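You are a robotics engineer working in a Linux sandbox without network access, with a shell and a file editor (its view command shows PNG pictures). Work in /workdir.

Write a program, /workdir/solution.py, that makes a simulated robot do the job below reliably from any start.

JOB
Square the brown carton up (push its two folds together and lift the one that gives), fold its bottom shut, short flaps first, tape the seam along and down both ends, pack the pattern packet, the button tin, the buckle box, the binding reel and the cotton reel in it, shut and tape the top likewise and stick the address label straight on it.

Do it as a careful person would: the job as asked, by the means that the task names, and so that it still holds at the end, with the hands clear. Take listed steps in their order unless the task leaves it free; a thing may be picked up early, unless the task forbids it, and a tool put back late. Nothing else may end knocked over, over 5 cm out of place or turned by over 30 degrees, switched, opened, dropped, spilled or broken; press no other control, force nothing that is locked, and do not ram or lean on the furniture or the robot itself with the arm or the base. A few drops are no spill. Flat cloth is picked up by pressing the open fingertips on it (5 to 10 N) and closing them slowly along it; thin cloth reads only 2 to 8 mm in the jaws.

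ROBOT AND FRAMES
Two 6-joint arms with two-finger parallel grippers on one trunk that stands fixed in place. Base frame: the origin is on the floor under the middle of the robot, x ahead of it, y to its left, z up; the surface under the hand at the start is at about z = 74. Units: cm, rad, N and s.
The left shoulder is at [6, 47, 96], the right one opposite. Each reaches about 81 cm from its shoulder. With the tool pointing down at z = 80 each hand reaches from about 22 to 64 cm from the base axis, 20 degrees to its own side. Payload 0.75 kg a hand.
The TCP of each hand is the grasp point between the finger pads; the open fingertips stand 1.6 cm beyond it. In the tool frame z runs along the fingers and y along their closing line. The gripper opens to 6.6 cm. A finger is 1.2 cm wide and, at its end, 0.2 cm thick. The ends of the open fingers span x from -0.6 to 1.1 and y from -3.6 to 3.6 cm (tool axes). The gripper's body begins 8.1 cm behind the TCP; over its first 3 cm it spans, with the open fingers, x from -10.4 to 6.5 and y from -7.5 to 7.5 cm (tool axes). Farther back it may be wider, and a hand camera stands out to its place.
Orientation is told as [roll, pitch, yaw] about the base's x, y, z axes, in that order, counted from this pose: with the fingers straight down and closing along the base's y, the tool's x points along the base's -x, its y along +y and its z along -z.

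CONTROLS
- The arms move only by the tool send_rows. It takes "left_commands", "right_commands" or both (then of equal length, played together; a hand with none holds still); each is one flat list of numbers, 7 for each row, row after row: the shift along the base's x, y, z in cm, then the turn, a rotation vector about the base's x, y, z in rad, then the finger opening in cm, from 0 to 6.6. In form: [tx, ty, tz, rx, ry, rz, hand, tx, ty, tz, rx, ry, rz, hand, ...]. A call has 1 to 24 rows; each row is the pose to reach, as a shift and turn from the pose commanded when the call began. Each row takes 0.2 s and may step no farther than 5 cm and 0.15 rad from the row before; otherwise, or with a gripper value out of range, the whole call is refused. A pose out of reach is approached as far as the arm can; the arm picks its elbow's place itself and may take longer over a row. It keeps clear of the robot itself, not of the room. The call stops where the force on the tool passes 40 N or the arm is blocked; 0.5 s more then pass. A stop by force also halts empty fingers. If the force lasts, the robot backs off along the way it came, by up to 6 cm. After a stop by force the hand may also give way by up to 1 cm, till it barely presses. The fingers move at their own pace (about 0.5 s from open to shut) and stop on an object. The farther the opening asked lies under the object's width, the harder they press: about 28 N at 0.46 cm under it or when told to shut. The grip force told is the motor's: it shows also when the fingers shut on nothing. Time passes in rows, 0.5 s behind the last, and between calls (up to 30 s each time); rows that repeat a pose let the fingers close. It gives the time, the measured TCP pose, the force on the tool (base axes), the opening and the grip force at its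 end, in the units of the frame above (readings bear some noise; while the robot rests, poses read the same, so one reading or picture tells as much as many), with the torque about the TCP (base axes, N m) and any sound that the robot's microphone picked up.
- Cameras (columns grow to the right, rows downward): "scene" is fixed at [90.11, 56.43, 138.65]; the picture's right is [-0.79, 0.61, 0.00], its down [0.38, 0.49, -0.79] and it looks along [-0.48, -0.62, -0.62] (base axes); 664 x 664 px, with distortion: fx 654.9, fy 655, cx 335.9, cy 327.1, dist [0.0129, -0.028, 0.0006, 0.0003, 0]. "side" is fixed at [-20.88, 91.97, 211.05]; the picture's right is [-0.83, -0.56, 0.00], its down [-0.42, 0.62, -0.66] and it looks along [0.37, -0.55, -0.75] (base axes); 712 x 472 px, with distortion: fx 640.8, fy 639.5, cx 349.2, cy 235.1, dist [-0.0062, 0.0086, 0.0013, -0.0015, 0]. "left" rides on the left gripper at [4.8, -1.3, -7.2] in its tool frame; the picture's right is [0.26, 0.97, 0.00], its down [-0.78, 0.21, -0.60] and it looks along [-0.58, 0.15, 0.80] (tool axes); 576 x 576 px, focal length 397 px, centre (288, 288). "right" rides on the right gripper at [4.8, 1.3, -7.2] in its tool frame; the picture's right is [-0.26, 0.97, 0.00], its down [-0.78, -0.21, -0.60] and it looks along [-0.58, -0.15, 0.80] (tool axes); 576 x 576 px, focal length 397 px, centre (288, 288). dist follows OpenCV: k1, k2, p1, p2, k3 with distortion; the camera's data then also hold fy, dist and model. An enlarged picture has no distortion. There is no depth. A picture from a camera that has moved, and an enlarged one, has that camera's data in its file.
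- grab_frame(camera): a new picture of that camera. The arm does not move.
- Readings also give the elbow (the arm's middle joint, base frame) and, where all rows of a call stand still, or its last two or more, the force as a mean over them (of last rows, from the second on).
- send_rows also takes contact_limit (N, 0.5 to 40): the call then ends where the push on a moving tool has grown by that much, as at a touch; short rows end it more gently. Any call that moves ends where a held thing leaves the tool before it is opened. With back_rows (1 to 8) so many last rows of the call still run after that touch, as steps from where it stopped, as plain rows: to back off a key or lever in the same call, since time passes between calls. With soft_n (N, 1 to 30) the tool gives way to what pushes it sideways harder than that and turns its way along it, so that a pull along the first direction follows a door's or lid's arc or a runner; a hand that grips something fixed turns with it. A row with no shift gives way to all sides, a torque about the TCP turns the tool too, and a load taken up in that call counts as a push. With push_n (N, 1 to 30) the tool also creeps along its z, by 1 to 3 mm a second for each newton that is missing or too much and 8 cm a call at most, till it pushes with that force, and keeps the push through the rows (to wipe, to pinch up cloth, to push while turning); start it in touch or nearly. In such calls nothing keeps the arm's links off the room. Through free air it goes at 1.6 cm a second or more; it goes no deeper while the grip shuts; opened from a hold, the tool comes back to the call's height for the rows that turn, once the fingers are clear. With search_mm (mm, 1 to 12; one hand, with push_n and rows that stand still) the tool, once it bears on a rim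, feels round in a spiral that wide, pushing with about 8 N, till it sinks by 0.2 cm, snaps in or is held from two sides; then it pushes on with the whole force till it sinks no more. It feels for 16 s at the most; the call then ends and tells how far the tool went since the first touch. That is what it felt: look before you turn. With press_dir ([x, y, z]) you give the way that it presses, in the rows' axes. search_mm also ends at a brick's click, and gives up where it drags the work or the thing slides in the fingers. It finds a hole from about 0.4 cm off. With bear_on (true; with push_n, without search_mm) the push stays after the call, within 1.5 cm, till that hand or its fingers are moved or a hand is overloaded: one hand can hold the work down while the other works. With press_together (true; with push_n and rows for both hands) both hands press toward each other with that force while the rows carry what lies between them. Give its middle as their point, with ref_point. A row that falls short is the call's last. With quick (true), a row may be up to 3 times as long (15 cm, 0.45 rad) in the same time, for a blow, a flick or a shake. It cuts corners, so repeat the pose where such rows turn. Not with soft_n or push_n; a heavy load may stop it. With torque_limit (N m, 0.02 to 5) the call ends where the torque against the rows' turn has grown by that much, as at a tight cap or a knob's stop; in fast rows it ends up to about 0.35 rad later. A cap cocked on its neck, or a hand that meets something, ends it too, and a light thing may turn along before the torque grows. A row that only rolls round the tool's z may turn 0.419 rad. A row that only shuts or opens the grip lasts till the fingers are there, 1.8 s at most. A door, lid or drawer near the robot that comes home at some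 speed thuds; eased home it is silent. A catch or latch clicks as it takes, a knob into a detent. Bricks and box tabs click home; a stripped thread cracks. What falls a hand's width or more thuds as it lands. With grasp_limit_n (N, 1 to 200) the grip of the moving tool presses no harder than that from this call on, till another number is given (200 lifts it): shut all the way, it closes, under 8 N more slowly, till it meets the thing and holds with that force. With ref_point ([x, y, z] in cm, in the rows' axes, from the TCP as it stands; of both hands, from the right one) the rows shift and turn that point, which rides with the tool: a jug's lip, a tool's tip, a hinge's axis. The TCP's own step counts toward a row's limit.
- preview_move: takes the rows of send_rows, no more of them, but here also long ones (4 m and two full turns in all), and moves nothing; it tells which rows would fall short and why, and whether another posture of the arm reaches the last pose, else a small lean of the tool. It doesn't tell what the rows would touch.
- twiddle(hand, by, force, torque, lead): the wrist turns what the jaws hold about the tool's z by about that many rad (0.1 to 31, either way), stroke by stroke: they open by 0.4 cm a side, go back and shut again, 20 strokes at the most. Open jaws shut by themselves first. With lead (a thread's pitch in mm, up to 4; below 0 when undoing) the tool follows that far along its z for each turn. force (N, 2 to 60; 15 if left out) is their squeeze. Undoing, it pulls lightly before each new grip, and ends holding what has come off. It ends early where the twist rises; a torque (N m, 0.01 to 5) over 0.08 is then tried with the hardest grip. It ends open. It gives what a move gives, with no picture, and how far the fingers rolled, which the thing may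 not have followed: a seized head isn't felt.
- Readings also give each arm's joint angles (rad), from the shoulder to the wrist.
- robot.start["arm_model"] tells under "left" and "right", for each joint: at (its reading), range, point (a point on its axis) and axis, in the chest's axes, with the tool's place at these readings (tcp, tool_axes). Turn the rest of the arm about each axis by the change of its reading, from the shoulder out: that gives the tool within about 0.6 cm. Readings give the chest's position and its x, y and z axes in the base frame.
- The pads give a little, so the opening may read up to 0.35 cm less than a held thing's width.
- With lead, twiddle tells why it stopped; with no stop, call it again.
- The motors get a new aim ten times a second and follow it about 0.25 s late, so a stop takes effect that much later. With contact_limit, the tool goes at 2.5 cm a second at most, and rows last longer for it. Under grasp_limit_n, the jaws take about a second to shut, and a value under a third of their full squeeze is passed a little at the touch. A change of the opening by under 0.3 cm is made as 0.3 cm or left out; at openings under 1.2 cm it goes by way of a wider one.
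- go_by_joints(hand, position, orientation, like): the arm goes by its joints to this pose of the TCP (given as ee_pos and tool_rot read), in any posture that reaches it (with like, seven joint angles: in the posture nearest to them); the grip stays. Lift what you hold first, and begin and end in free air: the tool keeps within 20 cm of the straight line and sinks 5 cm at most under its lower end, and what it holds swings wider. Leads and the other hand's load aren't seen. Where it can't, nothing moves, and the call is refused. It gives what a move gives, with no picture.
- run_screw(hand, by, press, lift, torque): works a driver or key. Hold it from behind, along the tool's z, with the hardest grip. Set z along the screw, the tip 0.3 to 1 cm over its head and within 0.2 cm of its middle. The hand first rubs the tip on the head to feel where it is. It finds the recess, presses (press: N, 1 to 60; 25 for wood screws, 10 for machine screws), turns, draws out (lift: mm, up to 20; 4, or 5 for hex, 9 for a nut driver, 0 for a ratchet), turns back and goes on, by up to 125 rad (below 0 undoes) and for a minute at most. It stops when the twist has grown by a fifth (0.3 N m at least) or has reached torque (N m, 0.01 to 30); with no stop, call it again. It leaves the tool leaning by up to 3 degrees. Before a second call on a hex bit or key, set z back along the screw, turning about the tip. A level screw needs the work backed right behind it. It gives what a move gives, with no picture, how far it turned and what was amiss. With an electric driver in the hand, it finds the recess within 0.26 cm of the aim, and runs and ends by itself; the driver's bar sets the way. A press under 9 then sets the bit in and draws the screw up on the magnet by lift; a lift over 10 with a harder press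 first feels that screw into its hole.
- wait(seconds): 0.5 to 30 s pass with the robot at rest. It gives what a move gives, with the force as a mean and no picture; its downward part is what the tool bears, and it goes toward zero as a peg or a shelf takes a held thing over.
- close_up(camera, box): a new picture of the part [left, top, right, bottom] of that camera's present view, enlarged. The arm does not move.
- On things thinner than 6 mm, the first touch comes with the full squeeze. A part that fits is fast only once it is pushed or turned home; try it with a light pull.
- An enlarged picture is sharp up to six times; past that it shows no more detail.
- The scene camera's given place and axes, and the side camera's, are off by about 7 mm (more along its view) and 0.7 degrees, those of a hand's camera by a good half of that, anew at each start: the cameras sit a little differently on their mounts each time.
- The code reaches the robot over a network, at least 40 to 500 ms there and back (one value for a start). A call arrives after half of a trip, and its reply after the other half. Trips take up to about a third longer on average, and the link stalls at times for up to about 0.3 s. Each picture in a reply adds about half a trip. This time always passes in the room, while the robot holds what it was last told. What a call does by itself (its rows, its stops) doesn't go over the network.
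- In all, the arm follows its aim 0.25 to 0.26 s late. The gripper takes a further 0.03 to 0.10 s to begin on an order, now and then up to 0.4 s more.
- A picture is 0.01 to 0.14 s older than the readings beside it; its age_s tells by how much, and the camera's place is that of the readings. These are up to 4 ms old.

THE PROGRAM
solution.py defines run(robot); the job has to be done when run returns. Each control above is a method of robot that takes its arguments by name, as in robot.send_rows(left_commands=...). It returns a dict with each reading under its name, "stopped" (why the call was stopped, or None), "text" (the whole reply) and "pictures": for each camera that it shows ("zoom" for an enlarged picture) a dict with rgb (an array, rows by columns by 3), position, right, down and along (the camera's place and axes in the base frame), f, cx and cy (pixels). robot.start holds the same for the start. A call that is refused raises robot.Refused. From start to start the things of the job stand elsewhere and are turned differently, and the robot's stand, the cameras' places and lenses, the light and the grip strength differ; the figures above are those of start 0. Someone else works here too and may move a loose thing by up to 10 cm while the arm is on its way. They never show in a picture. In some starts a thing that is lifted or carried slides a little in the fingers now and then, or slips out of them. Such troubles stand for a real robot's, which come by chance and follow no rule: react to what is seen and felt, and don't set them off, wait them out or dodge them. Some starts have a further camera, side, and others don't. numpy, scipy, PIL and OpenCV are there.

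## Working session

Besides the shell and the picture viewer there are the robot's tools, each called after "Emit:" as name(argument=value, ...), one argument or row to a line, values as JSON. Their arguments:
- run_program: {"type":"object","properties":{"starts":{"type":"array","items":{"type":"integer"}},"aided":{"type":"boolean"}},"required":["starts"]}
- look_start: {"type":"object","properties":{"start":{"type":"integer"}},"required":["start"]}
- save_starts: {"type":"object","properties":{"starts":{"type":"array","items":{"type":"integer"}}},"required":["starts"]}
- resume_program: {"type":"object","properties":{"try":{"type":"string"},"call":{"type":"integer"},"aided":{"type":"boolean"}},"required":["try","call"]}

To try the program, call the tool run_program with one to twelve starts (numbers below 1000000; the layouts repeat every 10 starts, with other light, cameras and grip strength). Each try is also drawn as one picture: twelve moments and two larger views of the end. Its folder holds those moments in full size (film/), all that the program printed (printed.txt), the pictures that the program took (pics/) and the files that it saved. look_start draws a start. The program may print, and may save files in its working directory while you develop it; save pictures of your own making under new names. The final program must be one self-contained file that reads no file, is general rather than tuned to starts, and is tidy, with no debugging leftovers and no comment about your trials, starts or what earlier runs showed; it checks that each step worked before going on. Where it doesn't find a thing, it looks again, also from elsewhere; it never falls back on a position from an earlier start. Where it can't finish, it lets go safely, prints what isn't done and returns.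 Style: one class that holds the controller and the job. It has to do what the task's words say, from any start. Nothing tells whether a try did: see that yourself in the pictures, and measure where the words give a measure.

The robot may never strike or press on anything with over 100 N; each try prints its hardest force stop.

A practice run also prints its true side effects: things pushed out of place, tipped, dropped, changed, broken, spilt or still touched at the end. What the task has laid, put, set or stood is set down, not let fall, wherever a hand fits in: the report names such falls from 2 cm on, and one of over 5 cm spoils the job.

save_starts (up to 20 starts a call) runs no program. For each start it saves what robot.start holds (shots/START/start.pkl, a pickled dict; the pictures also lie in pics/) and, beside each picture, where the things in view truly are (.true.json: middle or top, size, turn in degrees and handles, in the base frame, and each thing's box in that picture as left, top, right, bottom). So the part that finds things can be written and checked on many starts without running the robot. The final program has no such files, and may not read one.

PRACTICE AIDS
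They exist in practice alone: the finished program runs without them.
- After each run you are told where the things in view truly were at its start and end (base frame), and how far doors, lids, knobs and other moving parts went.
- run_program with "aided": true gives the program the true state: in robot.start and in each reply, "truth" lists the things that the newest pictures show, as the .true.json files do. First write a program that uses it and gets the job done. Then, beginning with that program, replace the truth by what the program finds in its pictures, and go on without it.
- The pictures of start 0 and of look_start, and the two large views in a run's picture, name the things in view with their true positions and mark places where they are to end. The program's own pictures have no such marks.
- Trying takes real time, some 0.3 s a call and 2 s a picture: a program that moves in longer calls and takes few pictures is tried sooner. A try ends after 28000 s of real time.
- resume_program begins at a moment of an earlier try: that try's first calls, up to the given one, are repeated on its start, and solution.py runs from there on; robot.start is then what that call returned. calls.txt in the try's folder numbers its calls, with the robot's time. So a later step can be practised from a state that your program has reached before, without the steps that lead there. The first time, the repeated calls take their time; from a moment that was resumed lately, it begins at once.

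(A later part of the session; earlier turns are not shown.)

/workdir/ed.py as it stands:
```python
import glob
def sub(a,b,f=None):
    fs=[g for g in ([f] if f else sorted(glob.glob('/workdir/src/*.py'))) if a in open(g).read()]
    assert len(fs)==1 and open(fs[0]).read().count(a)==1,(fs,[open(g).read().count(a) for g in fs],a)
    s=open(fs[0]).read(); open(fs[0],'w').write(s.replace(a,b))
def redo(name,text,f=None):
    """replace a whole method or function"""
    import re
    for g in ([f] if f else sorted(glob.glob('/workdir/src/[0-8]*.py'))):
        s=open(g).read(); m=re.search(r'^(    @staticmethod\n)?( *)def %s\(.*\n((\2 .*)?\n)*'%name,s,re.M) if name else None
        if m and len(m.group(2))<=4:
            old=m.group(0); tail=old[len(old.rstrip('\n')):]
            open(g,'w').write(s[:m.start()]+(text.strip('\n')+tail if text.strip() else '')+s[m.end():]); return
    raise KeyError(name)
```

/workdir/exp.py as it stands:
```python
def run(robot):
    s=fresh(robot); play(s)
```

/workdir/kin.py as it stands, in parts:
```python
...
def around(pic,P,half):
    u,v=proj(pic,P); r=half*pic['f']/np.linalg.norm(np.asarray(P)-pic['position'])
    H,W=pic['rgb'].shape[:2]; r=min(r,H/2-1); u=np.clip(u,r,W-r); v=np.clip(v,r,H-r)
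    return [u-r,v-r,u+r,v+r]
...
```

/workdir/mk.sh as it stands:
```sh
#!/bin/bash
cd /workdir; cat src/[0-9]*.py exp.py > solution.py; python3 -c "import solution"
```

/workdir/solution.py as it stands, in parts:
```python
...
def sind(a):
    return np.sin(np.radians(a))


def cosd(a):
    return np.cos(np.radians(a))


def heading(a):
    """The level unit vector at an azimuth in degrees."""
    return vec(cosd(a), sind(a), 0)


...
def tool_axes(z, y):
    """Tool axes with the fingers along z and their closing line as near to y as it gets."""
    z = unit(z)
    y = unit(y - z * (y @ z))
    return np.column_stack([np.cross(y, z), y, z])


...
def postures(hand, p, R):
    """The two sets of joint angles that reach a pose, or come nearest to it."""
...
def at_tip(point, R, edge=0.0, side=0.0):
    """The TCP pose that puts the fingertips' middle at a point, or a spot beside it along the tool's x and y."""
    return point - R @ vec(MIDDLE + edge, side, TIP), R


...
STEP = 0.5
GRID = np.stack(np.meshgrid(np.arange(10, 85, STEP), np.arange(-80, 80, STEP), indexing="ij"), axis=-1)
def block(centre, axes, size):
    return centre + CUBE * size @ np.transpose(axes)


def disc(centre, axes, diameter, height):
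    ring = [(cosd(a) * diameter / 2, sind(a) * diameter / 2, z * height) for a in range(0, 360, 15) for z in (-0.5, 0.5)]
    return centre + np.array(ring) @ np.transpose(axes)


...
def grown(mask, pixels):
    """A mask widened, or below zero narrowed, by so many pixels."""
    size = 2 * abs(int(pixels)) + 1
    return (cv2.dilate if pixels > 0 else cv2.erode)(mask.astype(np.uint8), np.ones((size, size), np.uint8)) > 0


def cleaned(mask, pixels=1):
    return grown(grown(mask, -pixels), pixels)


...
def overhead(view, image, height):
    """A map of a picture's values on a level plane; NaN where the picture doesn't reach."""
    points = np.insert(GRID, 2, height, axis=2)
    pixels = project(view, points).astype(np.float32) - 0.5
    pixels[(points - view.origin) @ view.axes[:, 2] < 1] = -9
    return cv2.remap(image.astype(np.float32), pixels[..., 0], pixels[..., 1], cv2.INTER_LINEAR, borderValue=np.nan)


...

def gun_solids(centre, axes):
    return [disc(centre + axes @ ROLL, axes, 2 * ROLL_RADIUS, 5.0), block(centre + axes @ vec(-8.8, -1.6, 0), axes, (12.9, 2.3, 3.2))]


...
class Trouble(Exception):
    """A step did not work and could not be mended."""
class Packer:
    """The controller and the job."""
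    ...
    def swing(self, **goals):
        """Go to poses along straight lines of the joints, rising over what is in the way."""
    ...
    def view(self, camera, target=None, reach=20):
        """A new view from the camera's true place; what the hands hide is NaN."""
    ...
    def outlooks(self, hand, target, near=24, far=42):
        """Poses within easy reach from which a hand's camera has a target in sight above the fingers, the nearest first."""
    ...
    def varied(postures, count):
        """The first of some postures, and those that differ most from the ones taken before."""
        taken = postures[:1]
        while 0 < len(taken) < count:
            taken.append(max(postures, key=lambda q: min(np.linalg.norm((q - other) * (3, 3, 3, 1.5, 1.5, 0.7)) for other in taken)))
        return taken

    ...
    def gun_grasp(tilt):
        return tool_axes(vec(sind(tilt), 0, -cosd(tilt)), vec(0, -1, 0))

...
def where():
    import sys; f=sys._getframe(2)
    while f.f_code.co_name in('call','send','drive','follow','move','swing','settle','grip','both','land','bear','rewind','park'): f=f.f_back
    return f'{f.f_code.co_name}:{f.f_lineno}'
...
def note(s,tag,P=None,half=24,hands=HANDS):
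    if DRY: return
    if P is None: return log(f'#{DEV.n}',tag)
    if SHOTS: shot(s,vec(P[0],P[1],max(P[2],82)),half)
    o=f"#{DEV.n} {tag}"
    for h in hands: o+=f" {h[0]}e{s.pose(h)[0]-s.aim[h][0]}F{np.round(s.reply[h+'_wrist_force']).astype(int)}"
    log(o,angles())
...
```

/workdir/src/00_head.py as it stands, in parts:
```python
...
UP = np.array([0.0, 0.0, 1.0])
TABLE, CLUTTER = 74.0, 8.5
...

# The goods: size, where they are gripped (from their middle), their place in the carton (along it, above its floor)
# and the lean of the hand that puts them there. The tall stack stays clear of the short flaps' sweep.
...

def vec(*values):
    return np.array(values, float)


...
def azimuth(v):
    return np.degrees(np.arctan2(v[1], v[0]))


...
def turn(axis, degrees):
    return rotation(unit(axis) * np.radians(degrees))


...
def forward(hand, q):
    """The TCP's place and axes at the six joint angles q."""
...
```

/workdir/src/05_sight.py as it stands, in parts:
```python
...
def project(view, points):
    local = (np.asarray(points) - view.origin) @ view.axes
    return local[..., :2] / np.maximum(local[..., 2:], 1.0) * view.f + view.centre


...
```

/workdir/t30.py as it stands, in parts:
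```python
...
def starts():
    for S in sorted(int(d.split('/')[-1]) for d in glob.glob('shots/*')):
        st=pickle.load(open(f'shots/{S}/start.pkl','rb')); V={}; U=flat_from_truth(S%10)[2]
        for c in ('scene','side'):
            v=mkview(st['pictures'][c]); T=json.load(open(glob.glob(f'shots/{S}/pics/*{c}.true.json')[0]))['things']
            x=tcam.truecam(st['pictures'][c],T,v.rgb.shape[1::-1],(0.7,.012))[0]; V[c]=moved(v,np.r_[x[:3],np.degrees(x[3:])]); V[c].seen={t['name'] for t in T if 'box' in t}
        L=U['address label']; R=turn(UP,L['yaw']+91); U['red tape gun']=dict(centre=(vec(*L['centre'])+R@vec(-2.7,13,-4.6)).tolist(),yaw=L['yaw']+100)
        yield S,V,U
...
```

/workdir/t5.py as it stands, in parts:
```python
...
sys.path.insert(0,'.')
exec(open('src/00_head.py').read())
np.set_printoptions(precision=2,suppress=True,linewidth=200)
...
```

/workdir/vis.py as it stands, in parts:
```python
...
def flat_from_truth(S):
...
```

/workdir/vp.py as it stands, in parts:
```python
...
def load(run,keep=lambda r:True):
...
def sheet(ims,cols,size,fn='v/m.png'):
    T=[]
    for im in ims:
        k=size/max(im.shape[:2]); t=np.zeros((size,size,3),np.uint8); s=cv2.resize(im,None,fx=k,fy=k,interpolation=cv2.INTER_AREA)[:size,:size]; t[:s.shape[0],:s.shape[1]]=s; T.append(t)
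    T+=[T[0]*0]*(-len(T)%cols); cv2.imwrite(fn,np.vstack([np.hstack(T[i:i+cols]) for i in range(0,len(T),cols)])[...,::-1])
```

View /workdir/v/m.png

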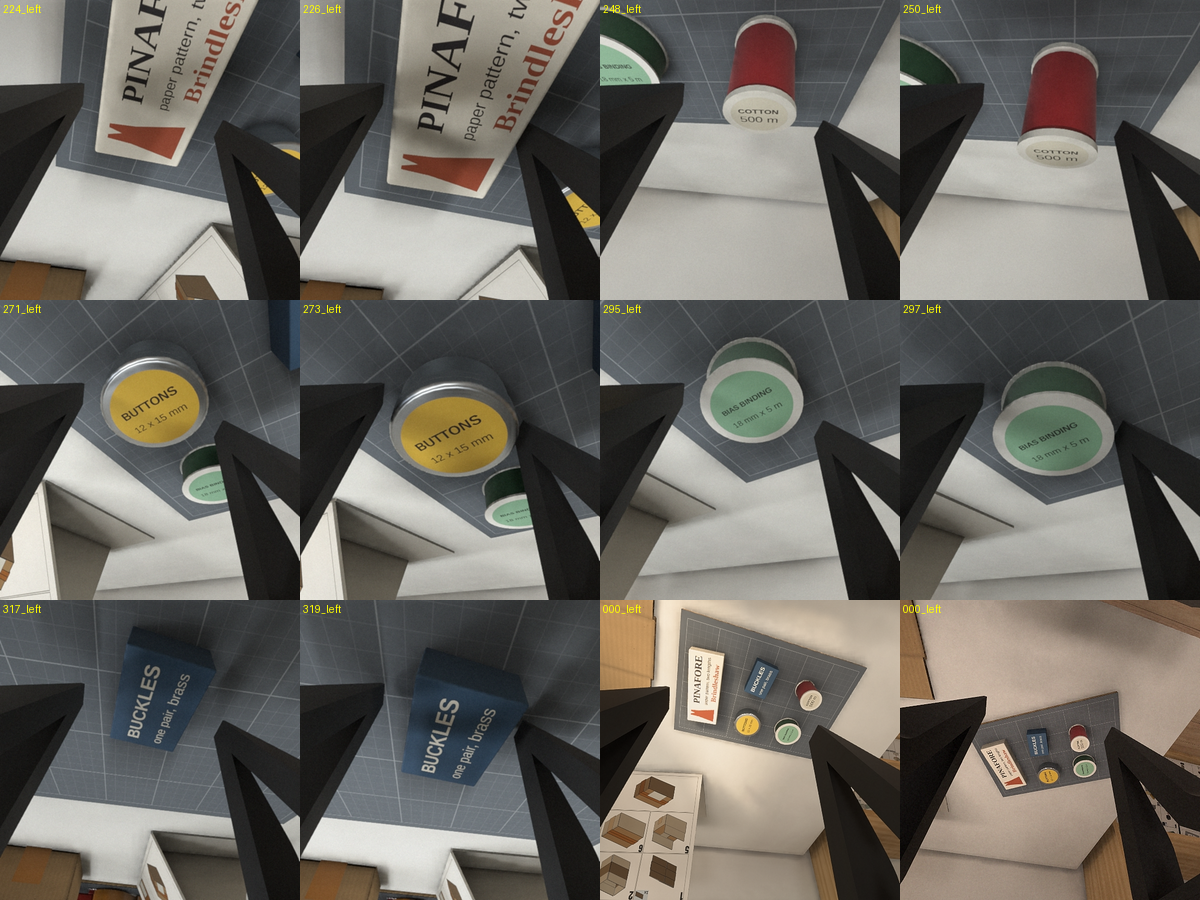

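```bash
cd /workdir && python3 - <<'EOF'
from ed import *
import re
s=open('src/00_head.py').read()
a=s.index('# The goods: size'); b=s.index('def vec(')
s=s[:a]+'''# The goods: their size, the colour and width of what is looked for, where they are gripped (from their middle), their place
# in the carton (along it and above its floor) and the lean of the hand that puts them there.
Good = namedtuple("Good", "size colour mark grip place level lean")
GOODS = {"pattern packet": Good((13.0, 5.6, 2.0), "pale", None, -1.2, 2.2, 0.0, 6),
         "button tin": Good((5.4, 5.4, 2.4), "yellow", 4.3, 0.0, -1.3, 2.0, 10),
         "buckle box": Good((5.6, 4.0, 2.2), "blue", None, 0.0, 4.9, 2.0, -5),
         "binding reel": Good((5.2, 5.2, 2.2), "green", 4.1, 0.0, -0.7, 4.4, 10),
         "cotton reel": Good((3.6, 3.6, 5.0), "white", 3.6, 0.0, -7.2, 0.0, 30)}
BOARD = TABLE + 0.9
LABEL, FEEDER = (11.4, 7.6, 0.02), TABLE + 8.4


'''+s[b:]
s=s.replace("import re\n","import re\nfrom collections import namedtuple\n")
open('src/00_head.py','w').write(s)
redo('search','''
def search(views, masks, shape, height, yaws, around, reach):
    """The x, y and yaw at which a shape best covers a thing and is surrounded by backdrop, and how well it does so."""
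    maps = [np.nan_to_num(overhead(view, thing * 1.0 - backdrop, height)) for view in views for thing, backdrop in [masks(view)]]
    score, best = np.clip(np.sum(maps, axis=0), -1, 1), (-np.inf, None, 0)
    for yaw in yaws:
        stamp = np.zeros((141, 141), np.uint8)
        for solid in shape(0, 0, yaw):
            cv2.fillConvexPoly(stamp, cv2.convexHull((solid[:, 1::-1] / STEP + 70).round().astype(np.int32)), 1)
        inner, ring = (cv2.filter2D(score, -1, k / np.float32(k.sum()), borderType=cv2.BORDER_CONSTANT) for k in (stamp, grown(stamp, 3) - stamp))
        merit = np.where(np.linalg.norm(GRID - around[:2], axis=2) < reach, inner + np.minimum(inner, -ring), -2)
        at = np.unravel_index(np.argmax(merit), score.shape)
        if merit[at] > best[0]:
            best = (merit[at], vec(*GRID[at], yaw), min(inner[at], -ring[at]))
    return best[1:]
''')
sub('''def gun_solids(''','''def colour_masks(colour):
    """Masks for a printed thing of some colour; pale things stand out from the dark boards only."""
    def masks(view):
        light, red, yellow = view.light, view.red, view.yellow
        white = (light > 0.62) & (np.abs(red) < 0.09) & (yellow < 0.2) | (light > 0.42) & (np.abs(red - 0.03) < 0.06) & (np.abs(yellow - 0.09) < 0.07)
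        thing = {"yellow": (yellow > 0.45) & (red < 0.33) & (light > 0.25), "green": (red < -0.11) & (yellow > 0.03) & (light > 0.35),
                 "blue": (red < -0.14) & (yellow < -0.12) & (red + yellow < -0.32), "white": white, "pale": white | (red > 0.3)}[colour]
        thing = grown(grown(cleaned(thing), 6), -6)
        dark = (light < 0.4) | (light < 0.62) & (red + yellow < -0.04)
        return thing, ~thing & (cleaned(dark, 2) if colour in ("white", "pale") else np.isfinite(light))
    return masks


def good_shape(good):
    """What is looked for of one of the goods: a disc on its top, or the whole block."""
    def shape(x, y, yaw, support=BOARD):
        if good.mark:
            return [disc(vec(x, y, support + good.size[2]), np.eye(3), good.mark, 0.02)]
        return [block(vec(x, y, support + good.size[2] / 2), turn(UP, yaw), good.size)]
    return shape


def label_shape(x, y, yaw, height=FEEDER):
    return [block(vec(x, y, height), turn(UP, yaw), LABEL)]


def gun_solids(''')
redo('find','''
    def find(self, name, masks, shape, height, yaws, hand, around, reach=35):
        """Roughly where a thing lies and how it is turned, from the fixed cameras and, failing those, from a hand's."""
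        views = [self.view(camera, around, reach) for camera in self.fixed]
        for q in self.varied(self.outlooks(hand, around, 30, 45), 5) + [None]:
            place, shown = search(views, masks, shape, height, yaws, around, reach)
            self.note(f"search {name} {place} {shown:.2f}")
            if shown > 0.45:
                return place
            if q is not None:
                self.swing(**{hand: forward(hand, q)})
                views.append(self.view(hand))
        raise Trouble(f"the {name} is not to be seen")
''')
EOF
./mk.sh; cat > t39.py <<'EOF'
from t30 import *
import solution as m, sys
R={}
for S,V,U in starts():
    V=list(V.values())
    for sel in ('both','scene'):
      W=V if sel=='both' else V[:1]
      c,al,_=flat_from_truth(S%10); w=c+al*7.5
      jobs=[(n,m.colour_masks(g.colour),m.good_shape(g),m.BOARD+g.size[2],[0] if g.mark else range(0,180,10),vec(50,38,74),U[n]['centre'],U[n]['yaw']) for n,g in m.GOODS.items()]
      jobs+=[('label',m.colour_masks('white'),m.label_shape,m.FEEDER,range(60,121,10),vec(48,-47,74),U['address label']['centre'],U['address label']['yaw']),
             ('gun',m.gun_masks,m.resting_gun,79.5,range(-40,61,5),vec(42,-36,74),U['red tape gun']['centre'],U['red tape gun']['yaw']),('carton',m.card_masks,m.lying,74.7,range(50,131,4),vec(42,0,74),w,azimuth(al))]
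      for n,mk,sh,h,yaws,ar,P,yaw in jobs:
        x,shown=m.search(W,mk,sh,h,yaws,ar,35); R.setdefault((n,sel),[]).append((S,np.linalg.norm(x[:2]-P[:2]),shown))
for k,v in R.items():
    v=np.array(v); ok=v[:,1]<2.5; print(k,'right',ok.sum(),'of them shown>0.45',(v[ok,2]>0.45).sum(),'median',np.median(v[ok,2]).round(2) if ok.any() else 0,'wrong:',[(int(s),round(float(q),2)) for s,e,q in v[~ok] if q>0.3])
EOF
time python3 t39.py
```

```text
('pattern packet', 'both') right 24 of them shown>0.45 10 median 0.35 wrong: []
('button tin', 'both') right 29 of them shown>0.45 16 median 0.5 wrong: []
('buckle box', 'both') right 29 of them shown>0.45 18 median 0.63 wrong: []
('binding reel', 'both') right 28 of them shown>0.45 20 median 0.52 wrong: []
('cotton reel', 'both') right 20 of them shown>0.45 18 median 0.56 wrong: [(53, 0.33), (55, 0.4)]
('label', 'both') right 7 of them shown>0.45 0 median -0.21 wrong: [(1, 0.3), (4, 0.38), (8, 0.46), (13, 0.39), (19, 0.42), (25, 0.37), (35, 0.42), (39, 0.3), (93, 0.48), (113, 0.4)]
('gun', 'both') right 30 of them shown>0.45 6 median 0.37 wrong: []
('carton', 'both') right 30 of them shown>0.45 30 median 0.87 wrong: []
('pattern packet', 'scene') right 25 of them shown>0.45 8 median 0.33 wrong: [(7, 0.4), (45, 0.37)]
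('button tin', 'scene') right 28 of them shown>0.45 25 median 0.54 wrong: []
('buckle box', 'scene') right 26 of them shown>0.45 26 median 0.77 wrong: []
('binding reel', 'scene') right 29 of them shown>0.45 26 median 0.55 wrong: []
('cotton reel', 'scene') right 14 of them shown>0.45 11 median 0.56 wrong: [(2, 0.3), (13, 0.35), (19, 0.36), (45, 0.36), (63, 0.33)]
('label', 'scene') right 3 of them shown>0.45 1 median 0.21 wrong: [(2, 0.37), (3, 0.32), (8, 0.36), (23, 0.48), (25, 0.41), (29, 0.34), (39, 0.33), (45, 0.43), (63, 0.4), (83, 0.52), (93, 0.36), (113, 0.44)]
('gun', 'scene') right 14 of them shown>0.45 4 median 0.22 wrong: [(2, 0.41)]
('carton', 'scene') right 30 of them shown>0.45 26 median 0.69 wrong: []
real	0m47.607s
user	0m47.702s
sys	0m0.178s
```

```bash
cd /workdir && python3 - <<'EOF'
from ed import *
sub('''        thing = grown(grown(cleaned(thing), 6), -6)
        dark =''','''        letter = np.ceil(0.25 * view.f / (view.origin[2] - TABLE))
        thing = cleaned(grown(grown(cleaned(thing), letter), -letter), letter / 2)
        dark =''')
sub('''        stamp = np.zeros((141, 141), np.uint8)
        for solid in shape(0, 0, yaw):
            cv2.fillConvexPoly(stamp, cv2.convexHull((solid[:, 1::-1] / STEP + 70).round().astype(np.int32)), 1)
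        inner, ring = (cv2.filter2D(score, -1, k / np.float32(k.sum()), borderType=cv2.BORDER_CONSTANT) for k in (stamp, grown(stamp, 3) - stamp))''','''        stamp = np.zeros((141 * 5, 141 * 5), np.uint8)
        for solid in shape(0, 0, yaw):
            cv2.fillConvexPoly(stamp, cv2.convexHull((solid[:, 1::-1] / STEP * 5 + 352).round().astype(np.int32)), 1)
        inner, ring = (cv2.filter2D(score, -1, k[2::5, 2::5] / np.float32(k[2::5, 2::5].sum()), borderType=cv2.BORDER_CONSTANT)
                       for k in (grown(stamp, -3), grown(stamp, 14) & ~grown(stamp, 4)))''')
EOF
./mk.sh; sed -i 's/range(60,121,10)/range(-30,31,10)/' t39.py; python3 t39.py; python3 -c "
from vis import *
print(flat_from_truth(0)[2]['address label'])"
```

```text
('pattern packet', 'both') right 26 of them shown>0.45 23 median 0.82 wrong: [(9, 0.33)]
('button tin', 'both') right 30 of them shown>0.45 27 median 1.0 wrong: []
('buckle box', 'both') right 30 of them shown>0.45 21 median 0.78 wrong: []
('binding reel', 'both') right 30 of them shown>0.45 24 median 1.0 wrong: []
('cotton reel', 'both') right 26 of them shown>0.45 26 median 1.0 wrong: [(53, 0.44)]
('label', 'both') right 19 of them shown>0.45 5 median 0.27 wrong: [(1, 0.37), (45, 0.33)]
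('gun', 'both') right 30 of them shown>0.45 13 median 0.42 wrong: []
('carton', 'both') right 30 of them shown>0.45 30 median 0.92 wrong: []
('pattern packet', 'scene') right 27 of them shown>0.45 22 median 0.76 wrong: [(45, 0.37)]
('button tin', 'scene') right 29 of them shown>0.45 28 median 1.0 wrong: []
('buckle box', 'scene') right 28 of them shown>0.45 26 median 0.88 wrong: []
('binding reel', 'scene') right 29 of them shown>0.45 29 median 1.0 wrong: []
('cotton reel', 'scene') right 29 of them shown>0.45 28 median 0.97 wrong: [(4, 0.34)]
('label', 'scene') right 11 of them shown>0.45 4 median 0.09 wrong: [(2, 0.56), (15, 0.31), (23, 0.36), (39, 0.37), (93, 0.36)]
('gun', 'scene') right 13 of them shown>0.45 3 median 0.26 wrong: [(2, 0.51), (7, 0.34), (9, 0.59), (43, 0.61), (63, 0.62), (83, 0.51)]
('carton', 'scene') right 30 of them shown>0.45 28 median 0.77 wrong: []
{'name': 'address label', 'centre': [48.9, -53.2, 82.4], 'size': [7.6, 11.4, 0.0], 'yaw': -94.0, 'tilt': 0, 'foot_top_z': [82.3, 82.5]}
```

```bash
cd /workdir && python3 - <<'EOF'
from vp import *
ims=[]
for S in (100,101,102):
    for f in sorted(glob.glob(f'runs/063_start{S}/pics/*_s[ci]*.png'))[4:6]:
        rgb=np.array(Image.open(f).convert('RGB')); p=json.load(open(f[:-3]+'json')); v=N(origin=np.array(p['position']),axes=np.transpose([p['right'],p['down'],p['along']]),f=p['f'],centre=np.array([p['cx'],p['cy']]))
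        P={100:(48.9,-53.2,80),101:(51.3,-50.7,80),102:(42.4,-40,80)}[S]; c=m.project(v,np.array(P)).astype(int); r=int(18*v.f/np.linalg.norm(P-v.origin))
        ims.append(np.pad(rgb,((200,200),(200,200),(0,0)))[c[1]+200-r:c[1]+200+r,c[0]+200-r:c[0]+200+r])
for f in sorted(glob.glob('runs/057_*/pics/*right.png'))[1:3]: ims.append(np.array(Image.open(f).convert('RGB')))
sheet(ims,4,320)
EOF
```

```text
(no output)
```

View /workdir/v/m.png

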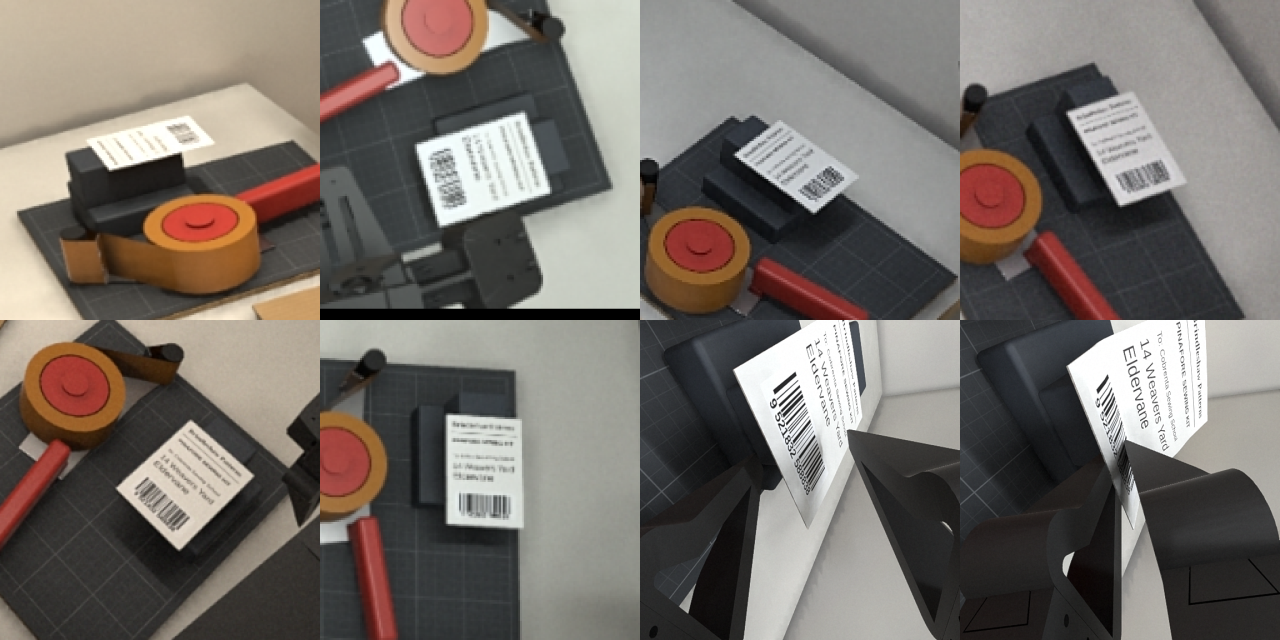

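```bash
cd /workdir && ls old | tr '\n' ' '; sed -n '/^def run/,$p' runs/058_start15/solution.py | cut -c1-220; sed -n '/^def run/,$p' runs/057_start15/solution.py | head -40| cut -c1-220
```

```text
10_motion_v1.py 30_square_v1.py 40_turn_v1.py 40_turn_v2.py 50_tape_full.py exp030.py exp032.py exp047.py exp059.py sol059.py src059 def run(robot):
    s=resumed(robot,'057_start15',417)
    def see(tag,P,cam=None):
        s.note(tag,P,11); t=truth(s).get('address label'); log('    label',t and {k:v for k,v in t.items() if k not in('name','box')},'gap',s.reply['right_finger_gap'])
        if cam and not DRY: s.robot.grab_frame(camera=cam)
    L=vec(39.0,-7.8,84.55); d=heading(-22); n=np.cross(UP,d)
    s.move(right=s.shifted('right',UP*1.0,1.5)); see('open',L)
    s.move(1,right=s.shifted('right',-d*1.5+UP*0.3)); see('back',L)
    s.move(1,right=s.shifted('right',-d*3+UP*0.3)); see('back',L,'right')
    s.move(2,right=s.shifted('right',-d*2+UP*6)); see('away',L)
    R=tool_axes(d*cosd(45)-UP*sind(45),n)
    s.follow(3,right=[(s.aim['right'][0]+vec(5,-22,4),s.aim['right'][1])])
    h=heading(100); R=tool_axes(-h*sind(30)-UP*cosd(30),np.cross(-h,UP))
    def press(a,z,force=0,side=0): return (*at_tip(L+d*a+n*side+UP*z,R),0,-UP*force)
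    s.swing(left=press(3.5,4)[:3]); s.move(2,left=press(3.5,1)); s.settle('left')
    s.follow(0.7,left=[press(3.5,0),press(3.5,0,5)]); see('press',L)
    s.follow(1.0,left=[press(3.5,0,5),press(-4.5,0,5)]); see('stroke',L)
    s.move(left=press(-4.5,6)); see('up',L,'left')
def run(robot):
    s=resumed(robot,'056_start15',387)
    def see(tag,P,cam=False):
        s.note(tag,P,9,['right']); t=truth(s).get('address label'); log('    label',t and (t['centre'],t['yaw'],t['tilt'],t['size']),'gap',s.reply['right_finger_gap'])
        if cam and not DRY: s.robot.grab_frame(camera='right')
    L=vec(51.3,-39.7,82.4); d=heading(-1); tilt=25
    R=tool_axes(d*cosd(tilt)-UP*sind(tilt),UP); tip=L-d*3.5
    s.swing(left=(vec(38,18,100),tool_axes(-UP,vec(0,1,0)),0))
    s.rewind('right',*at_tip(tip-d*4+UP*9,R),1)
    s.move(2,right=(*at_tip(tip-d*4,R),4.5)); s.settle('right'); see('pre',L,True)
    s.move(1,right=at_tip(tip,R)); see('in',L,True)
    s.grip('right',0); see('shut',L,True)
    s.move(0.7,right=at_tip(tip+UP*1.5,R)); see('1.5',L)
    s.move(1,right=at_tip(tip+UP*4,R)); see('4',L)
    s.move(2,right=at_tip(tip+UP*11,R)); see('11',L+UP*8,True)
    c=vec(39.2,-6.8,84.55); d=heading(-22); L=c+np.cross(d,UP)*2; tip=L-d*3.5
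    R=tool_axes(d*cosd(tilt)-UP*sind(tilt),UP)
    s.follow(3,right=[at_tip(vec(41,-22,94),R),at_tip(tip+UP*9,R)]); s.settle('right'); see('over',L+UP*5,True)
    s.move(1,right=at_tip(tip+UP*4,R)); see('4',L)
    s.move(1,right=at_tip(tip+UP*2,R)); see('2',L)
    s.move(0.7,right=at_tip(tip+UP*0.3,R)); see('0',L,True)
```

```bash
cd /workdir && python3 - <<'EOF'
from vis import *
import solution as m
for S in range(10):
    L=flat_from_truth(S)[2]['address label']; R=turn(UP,L['yaw']+91); g=vec(*L['centre'])+R@vec(-2.7,13,-4.6); G=turn(UP,L['yaw']+100); o=f'{S} {g.round(0)} {L["yaw"]+100} |'
    for t in (50,45,40,35,30,25):
        o+='  '+'/'.join(f"{m.postures('right',g+G@m.HANDLE+UP*dz,G@m.Packer.gun_grasp(t))[0][4]:.2f}" for dz in(0,14))
    d=heading(L['yaw']+90); Rr=m.tool_axes(d*cosd(25)-UP*sind(25),UP); tip=vec(*L['centre'])-d*3.5
    o+=' | '+' '.join(str(m.postures('right',*m.at_tip(tip+dd,Rr))[1].round(1)[[1,2,3,4]]) for dd in(-d*4,UP*11))
    print(o)
EOF
```

```text
0 [ 47. -40.  78.] 6.0 |  0.79/0.13  0.61/0.04  0.45/0.17  0.29/0.30  0.13/0.43  0.02/0.55 | [ 0.4  2.8 -0.2 -1.1] [-0.1  2.6 -0.3 -0.5]
1 [ 49. -38.  78.] 9.0 |  0.72/0.12  0.56/0.04  0.40/0.17  0.24/0.31  0.09/0.43  0.06/0.56 | [ 0.4  2.7 -0.2 -1.1] [-0.1  2.5 -0.3 -0.5]
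2 [ 41. -27.  78.] 5.0 |  0.79/0.57  0.65/0.52  0.52/0.51  0.40/0.54  0.30/0.59  0.25/0.66 | [ 0.4  2.9  0.8 -1.2] [-0.3  2.8  1.  -0.7]
3 [ 45. -33.  78.] 10.0 |  0.79/0.23  0.63/0.19  0.46/0.24  0.31/0.34  0.17/0.45  0.09/0.56 | [ 0.4  2.8  0.1 -1.2] [-0.2  2.7  0.1 -0.5]
4 [ 47. -34.  78.] 7.0 |  0.75/0.24  0.59/0.20  0.43/0.25  0.28/0.35  0.15/0.46  0.11/0.57 | [ 0.4  2.8  0.1 -1.2] [-0.1  2.6  0.2 -0.5]
5 [ 49. -27.  78.] 9.0 |  0.64/0.34  0.50/0.31  0.36/0.35  0.25/0.42  0.18/0.52  0.22/0.63 | [ 0.4  2.7  0.4 -1.1] [-0.   2.5  0.6 -0.5]
6 [ 51. -29.  78.] 14.0 |  0.60/0.16  0.44/0.14  0.29/0.23  0.16/0.36  0.08/0.48  0.17/0.61 | [ 0.4  2.6  0.1 -1. ] [ 0.   2.4  0.1 -0.5]
7 [ 44. -35.  78.] 10.0 |  0.84/0.18  0.66/0.12  0.49/0.20  0.33/0.31  0.18/0.43  0.06/0.55 | [ 0.4  2.9 -0.1 -1.2] [-0.2  2.7 -0.2 -0.5]
8 [ 44. -27.  78.] 11.0 |  0.74/0.38  0.59/0.34  0.44/0.36  0.31/0.42  0.21/0.51  0.18/0.60 | [ 0.4  2.8  0.4 -1.2] [-0.2  2.7  0.6 -0.6]
9 [ 43. -42.  78.] 9.0 |  0.90/0.16  0.72/0.11  0.54/0.20  0.37/0.32  0.21/0.43  0.07/0.55 | [ 0.4  2.8 -0.5 -1.2] [-0.2  2.7 -0.8 -0.6]
```

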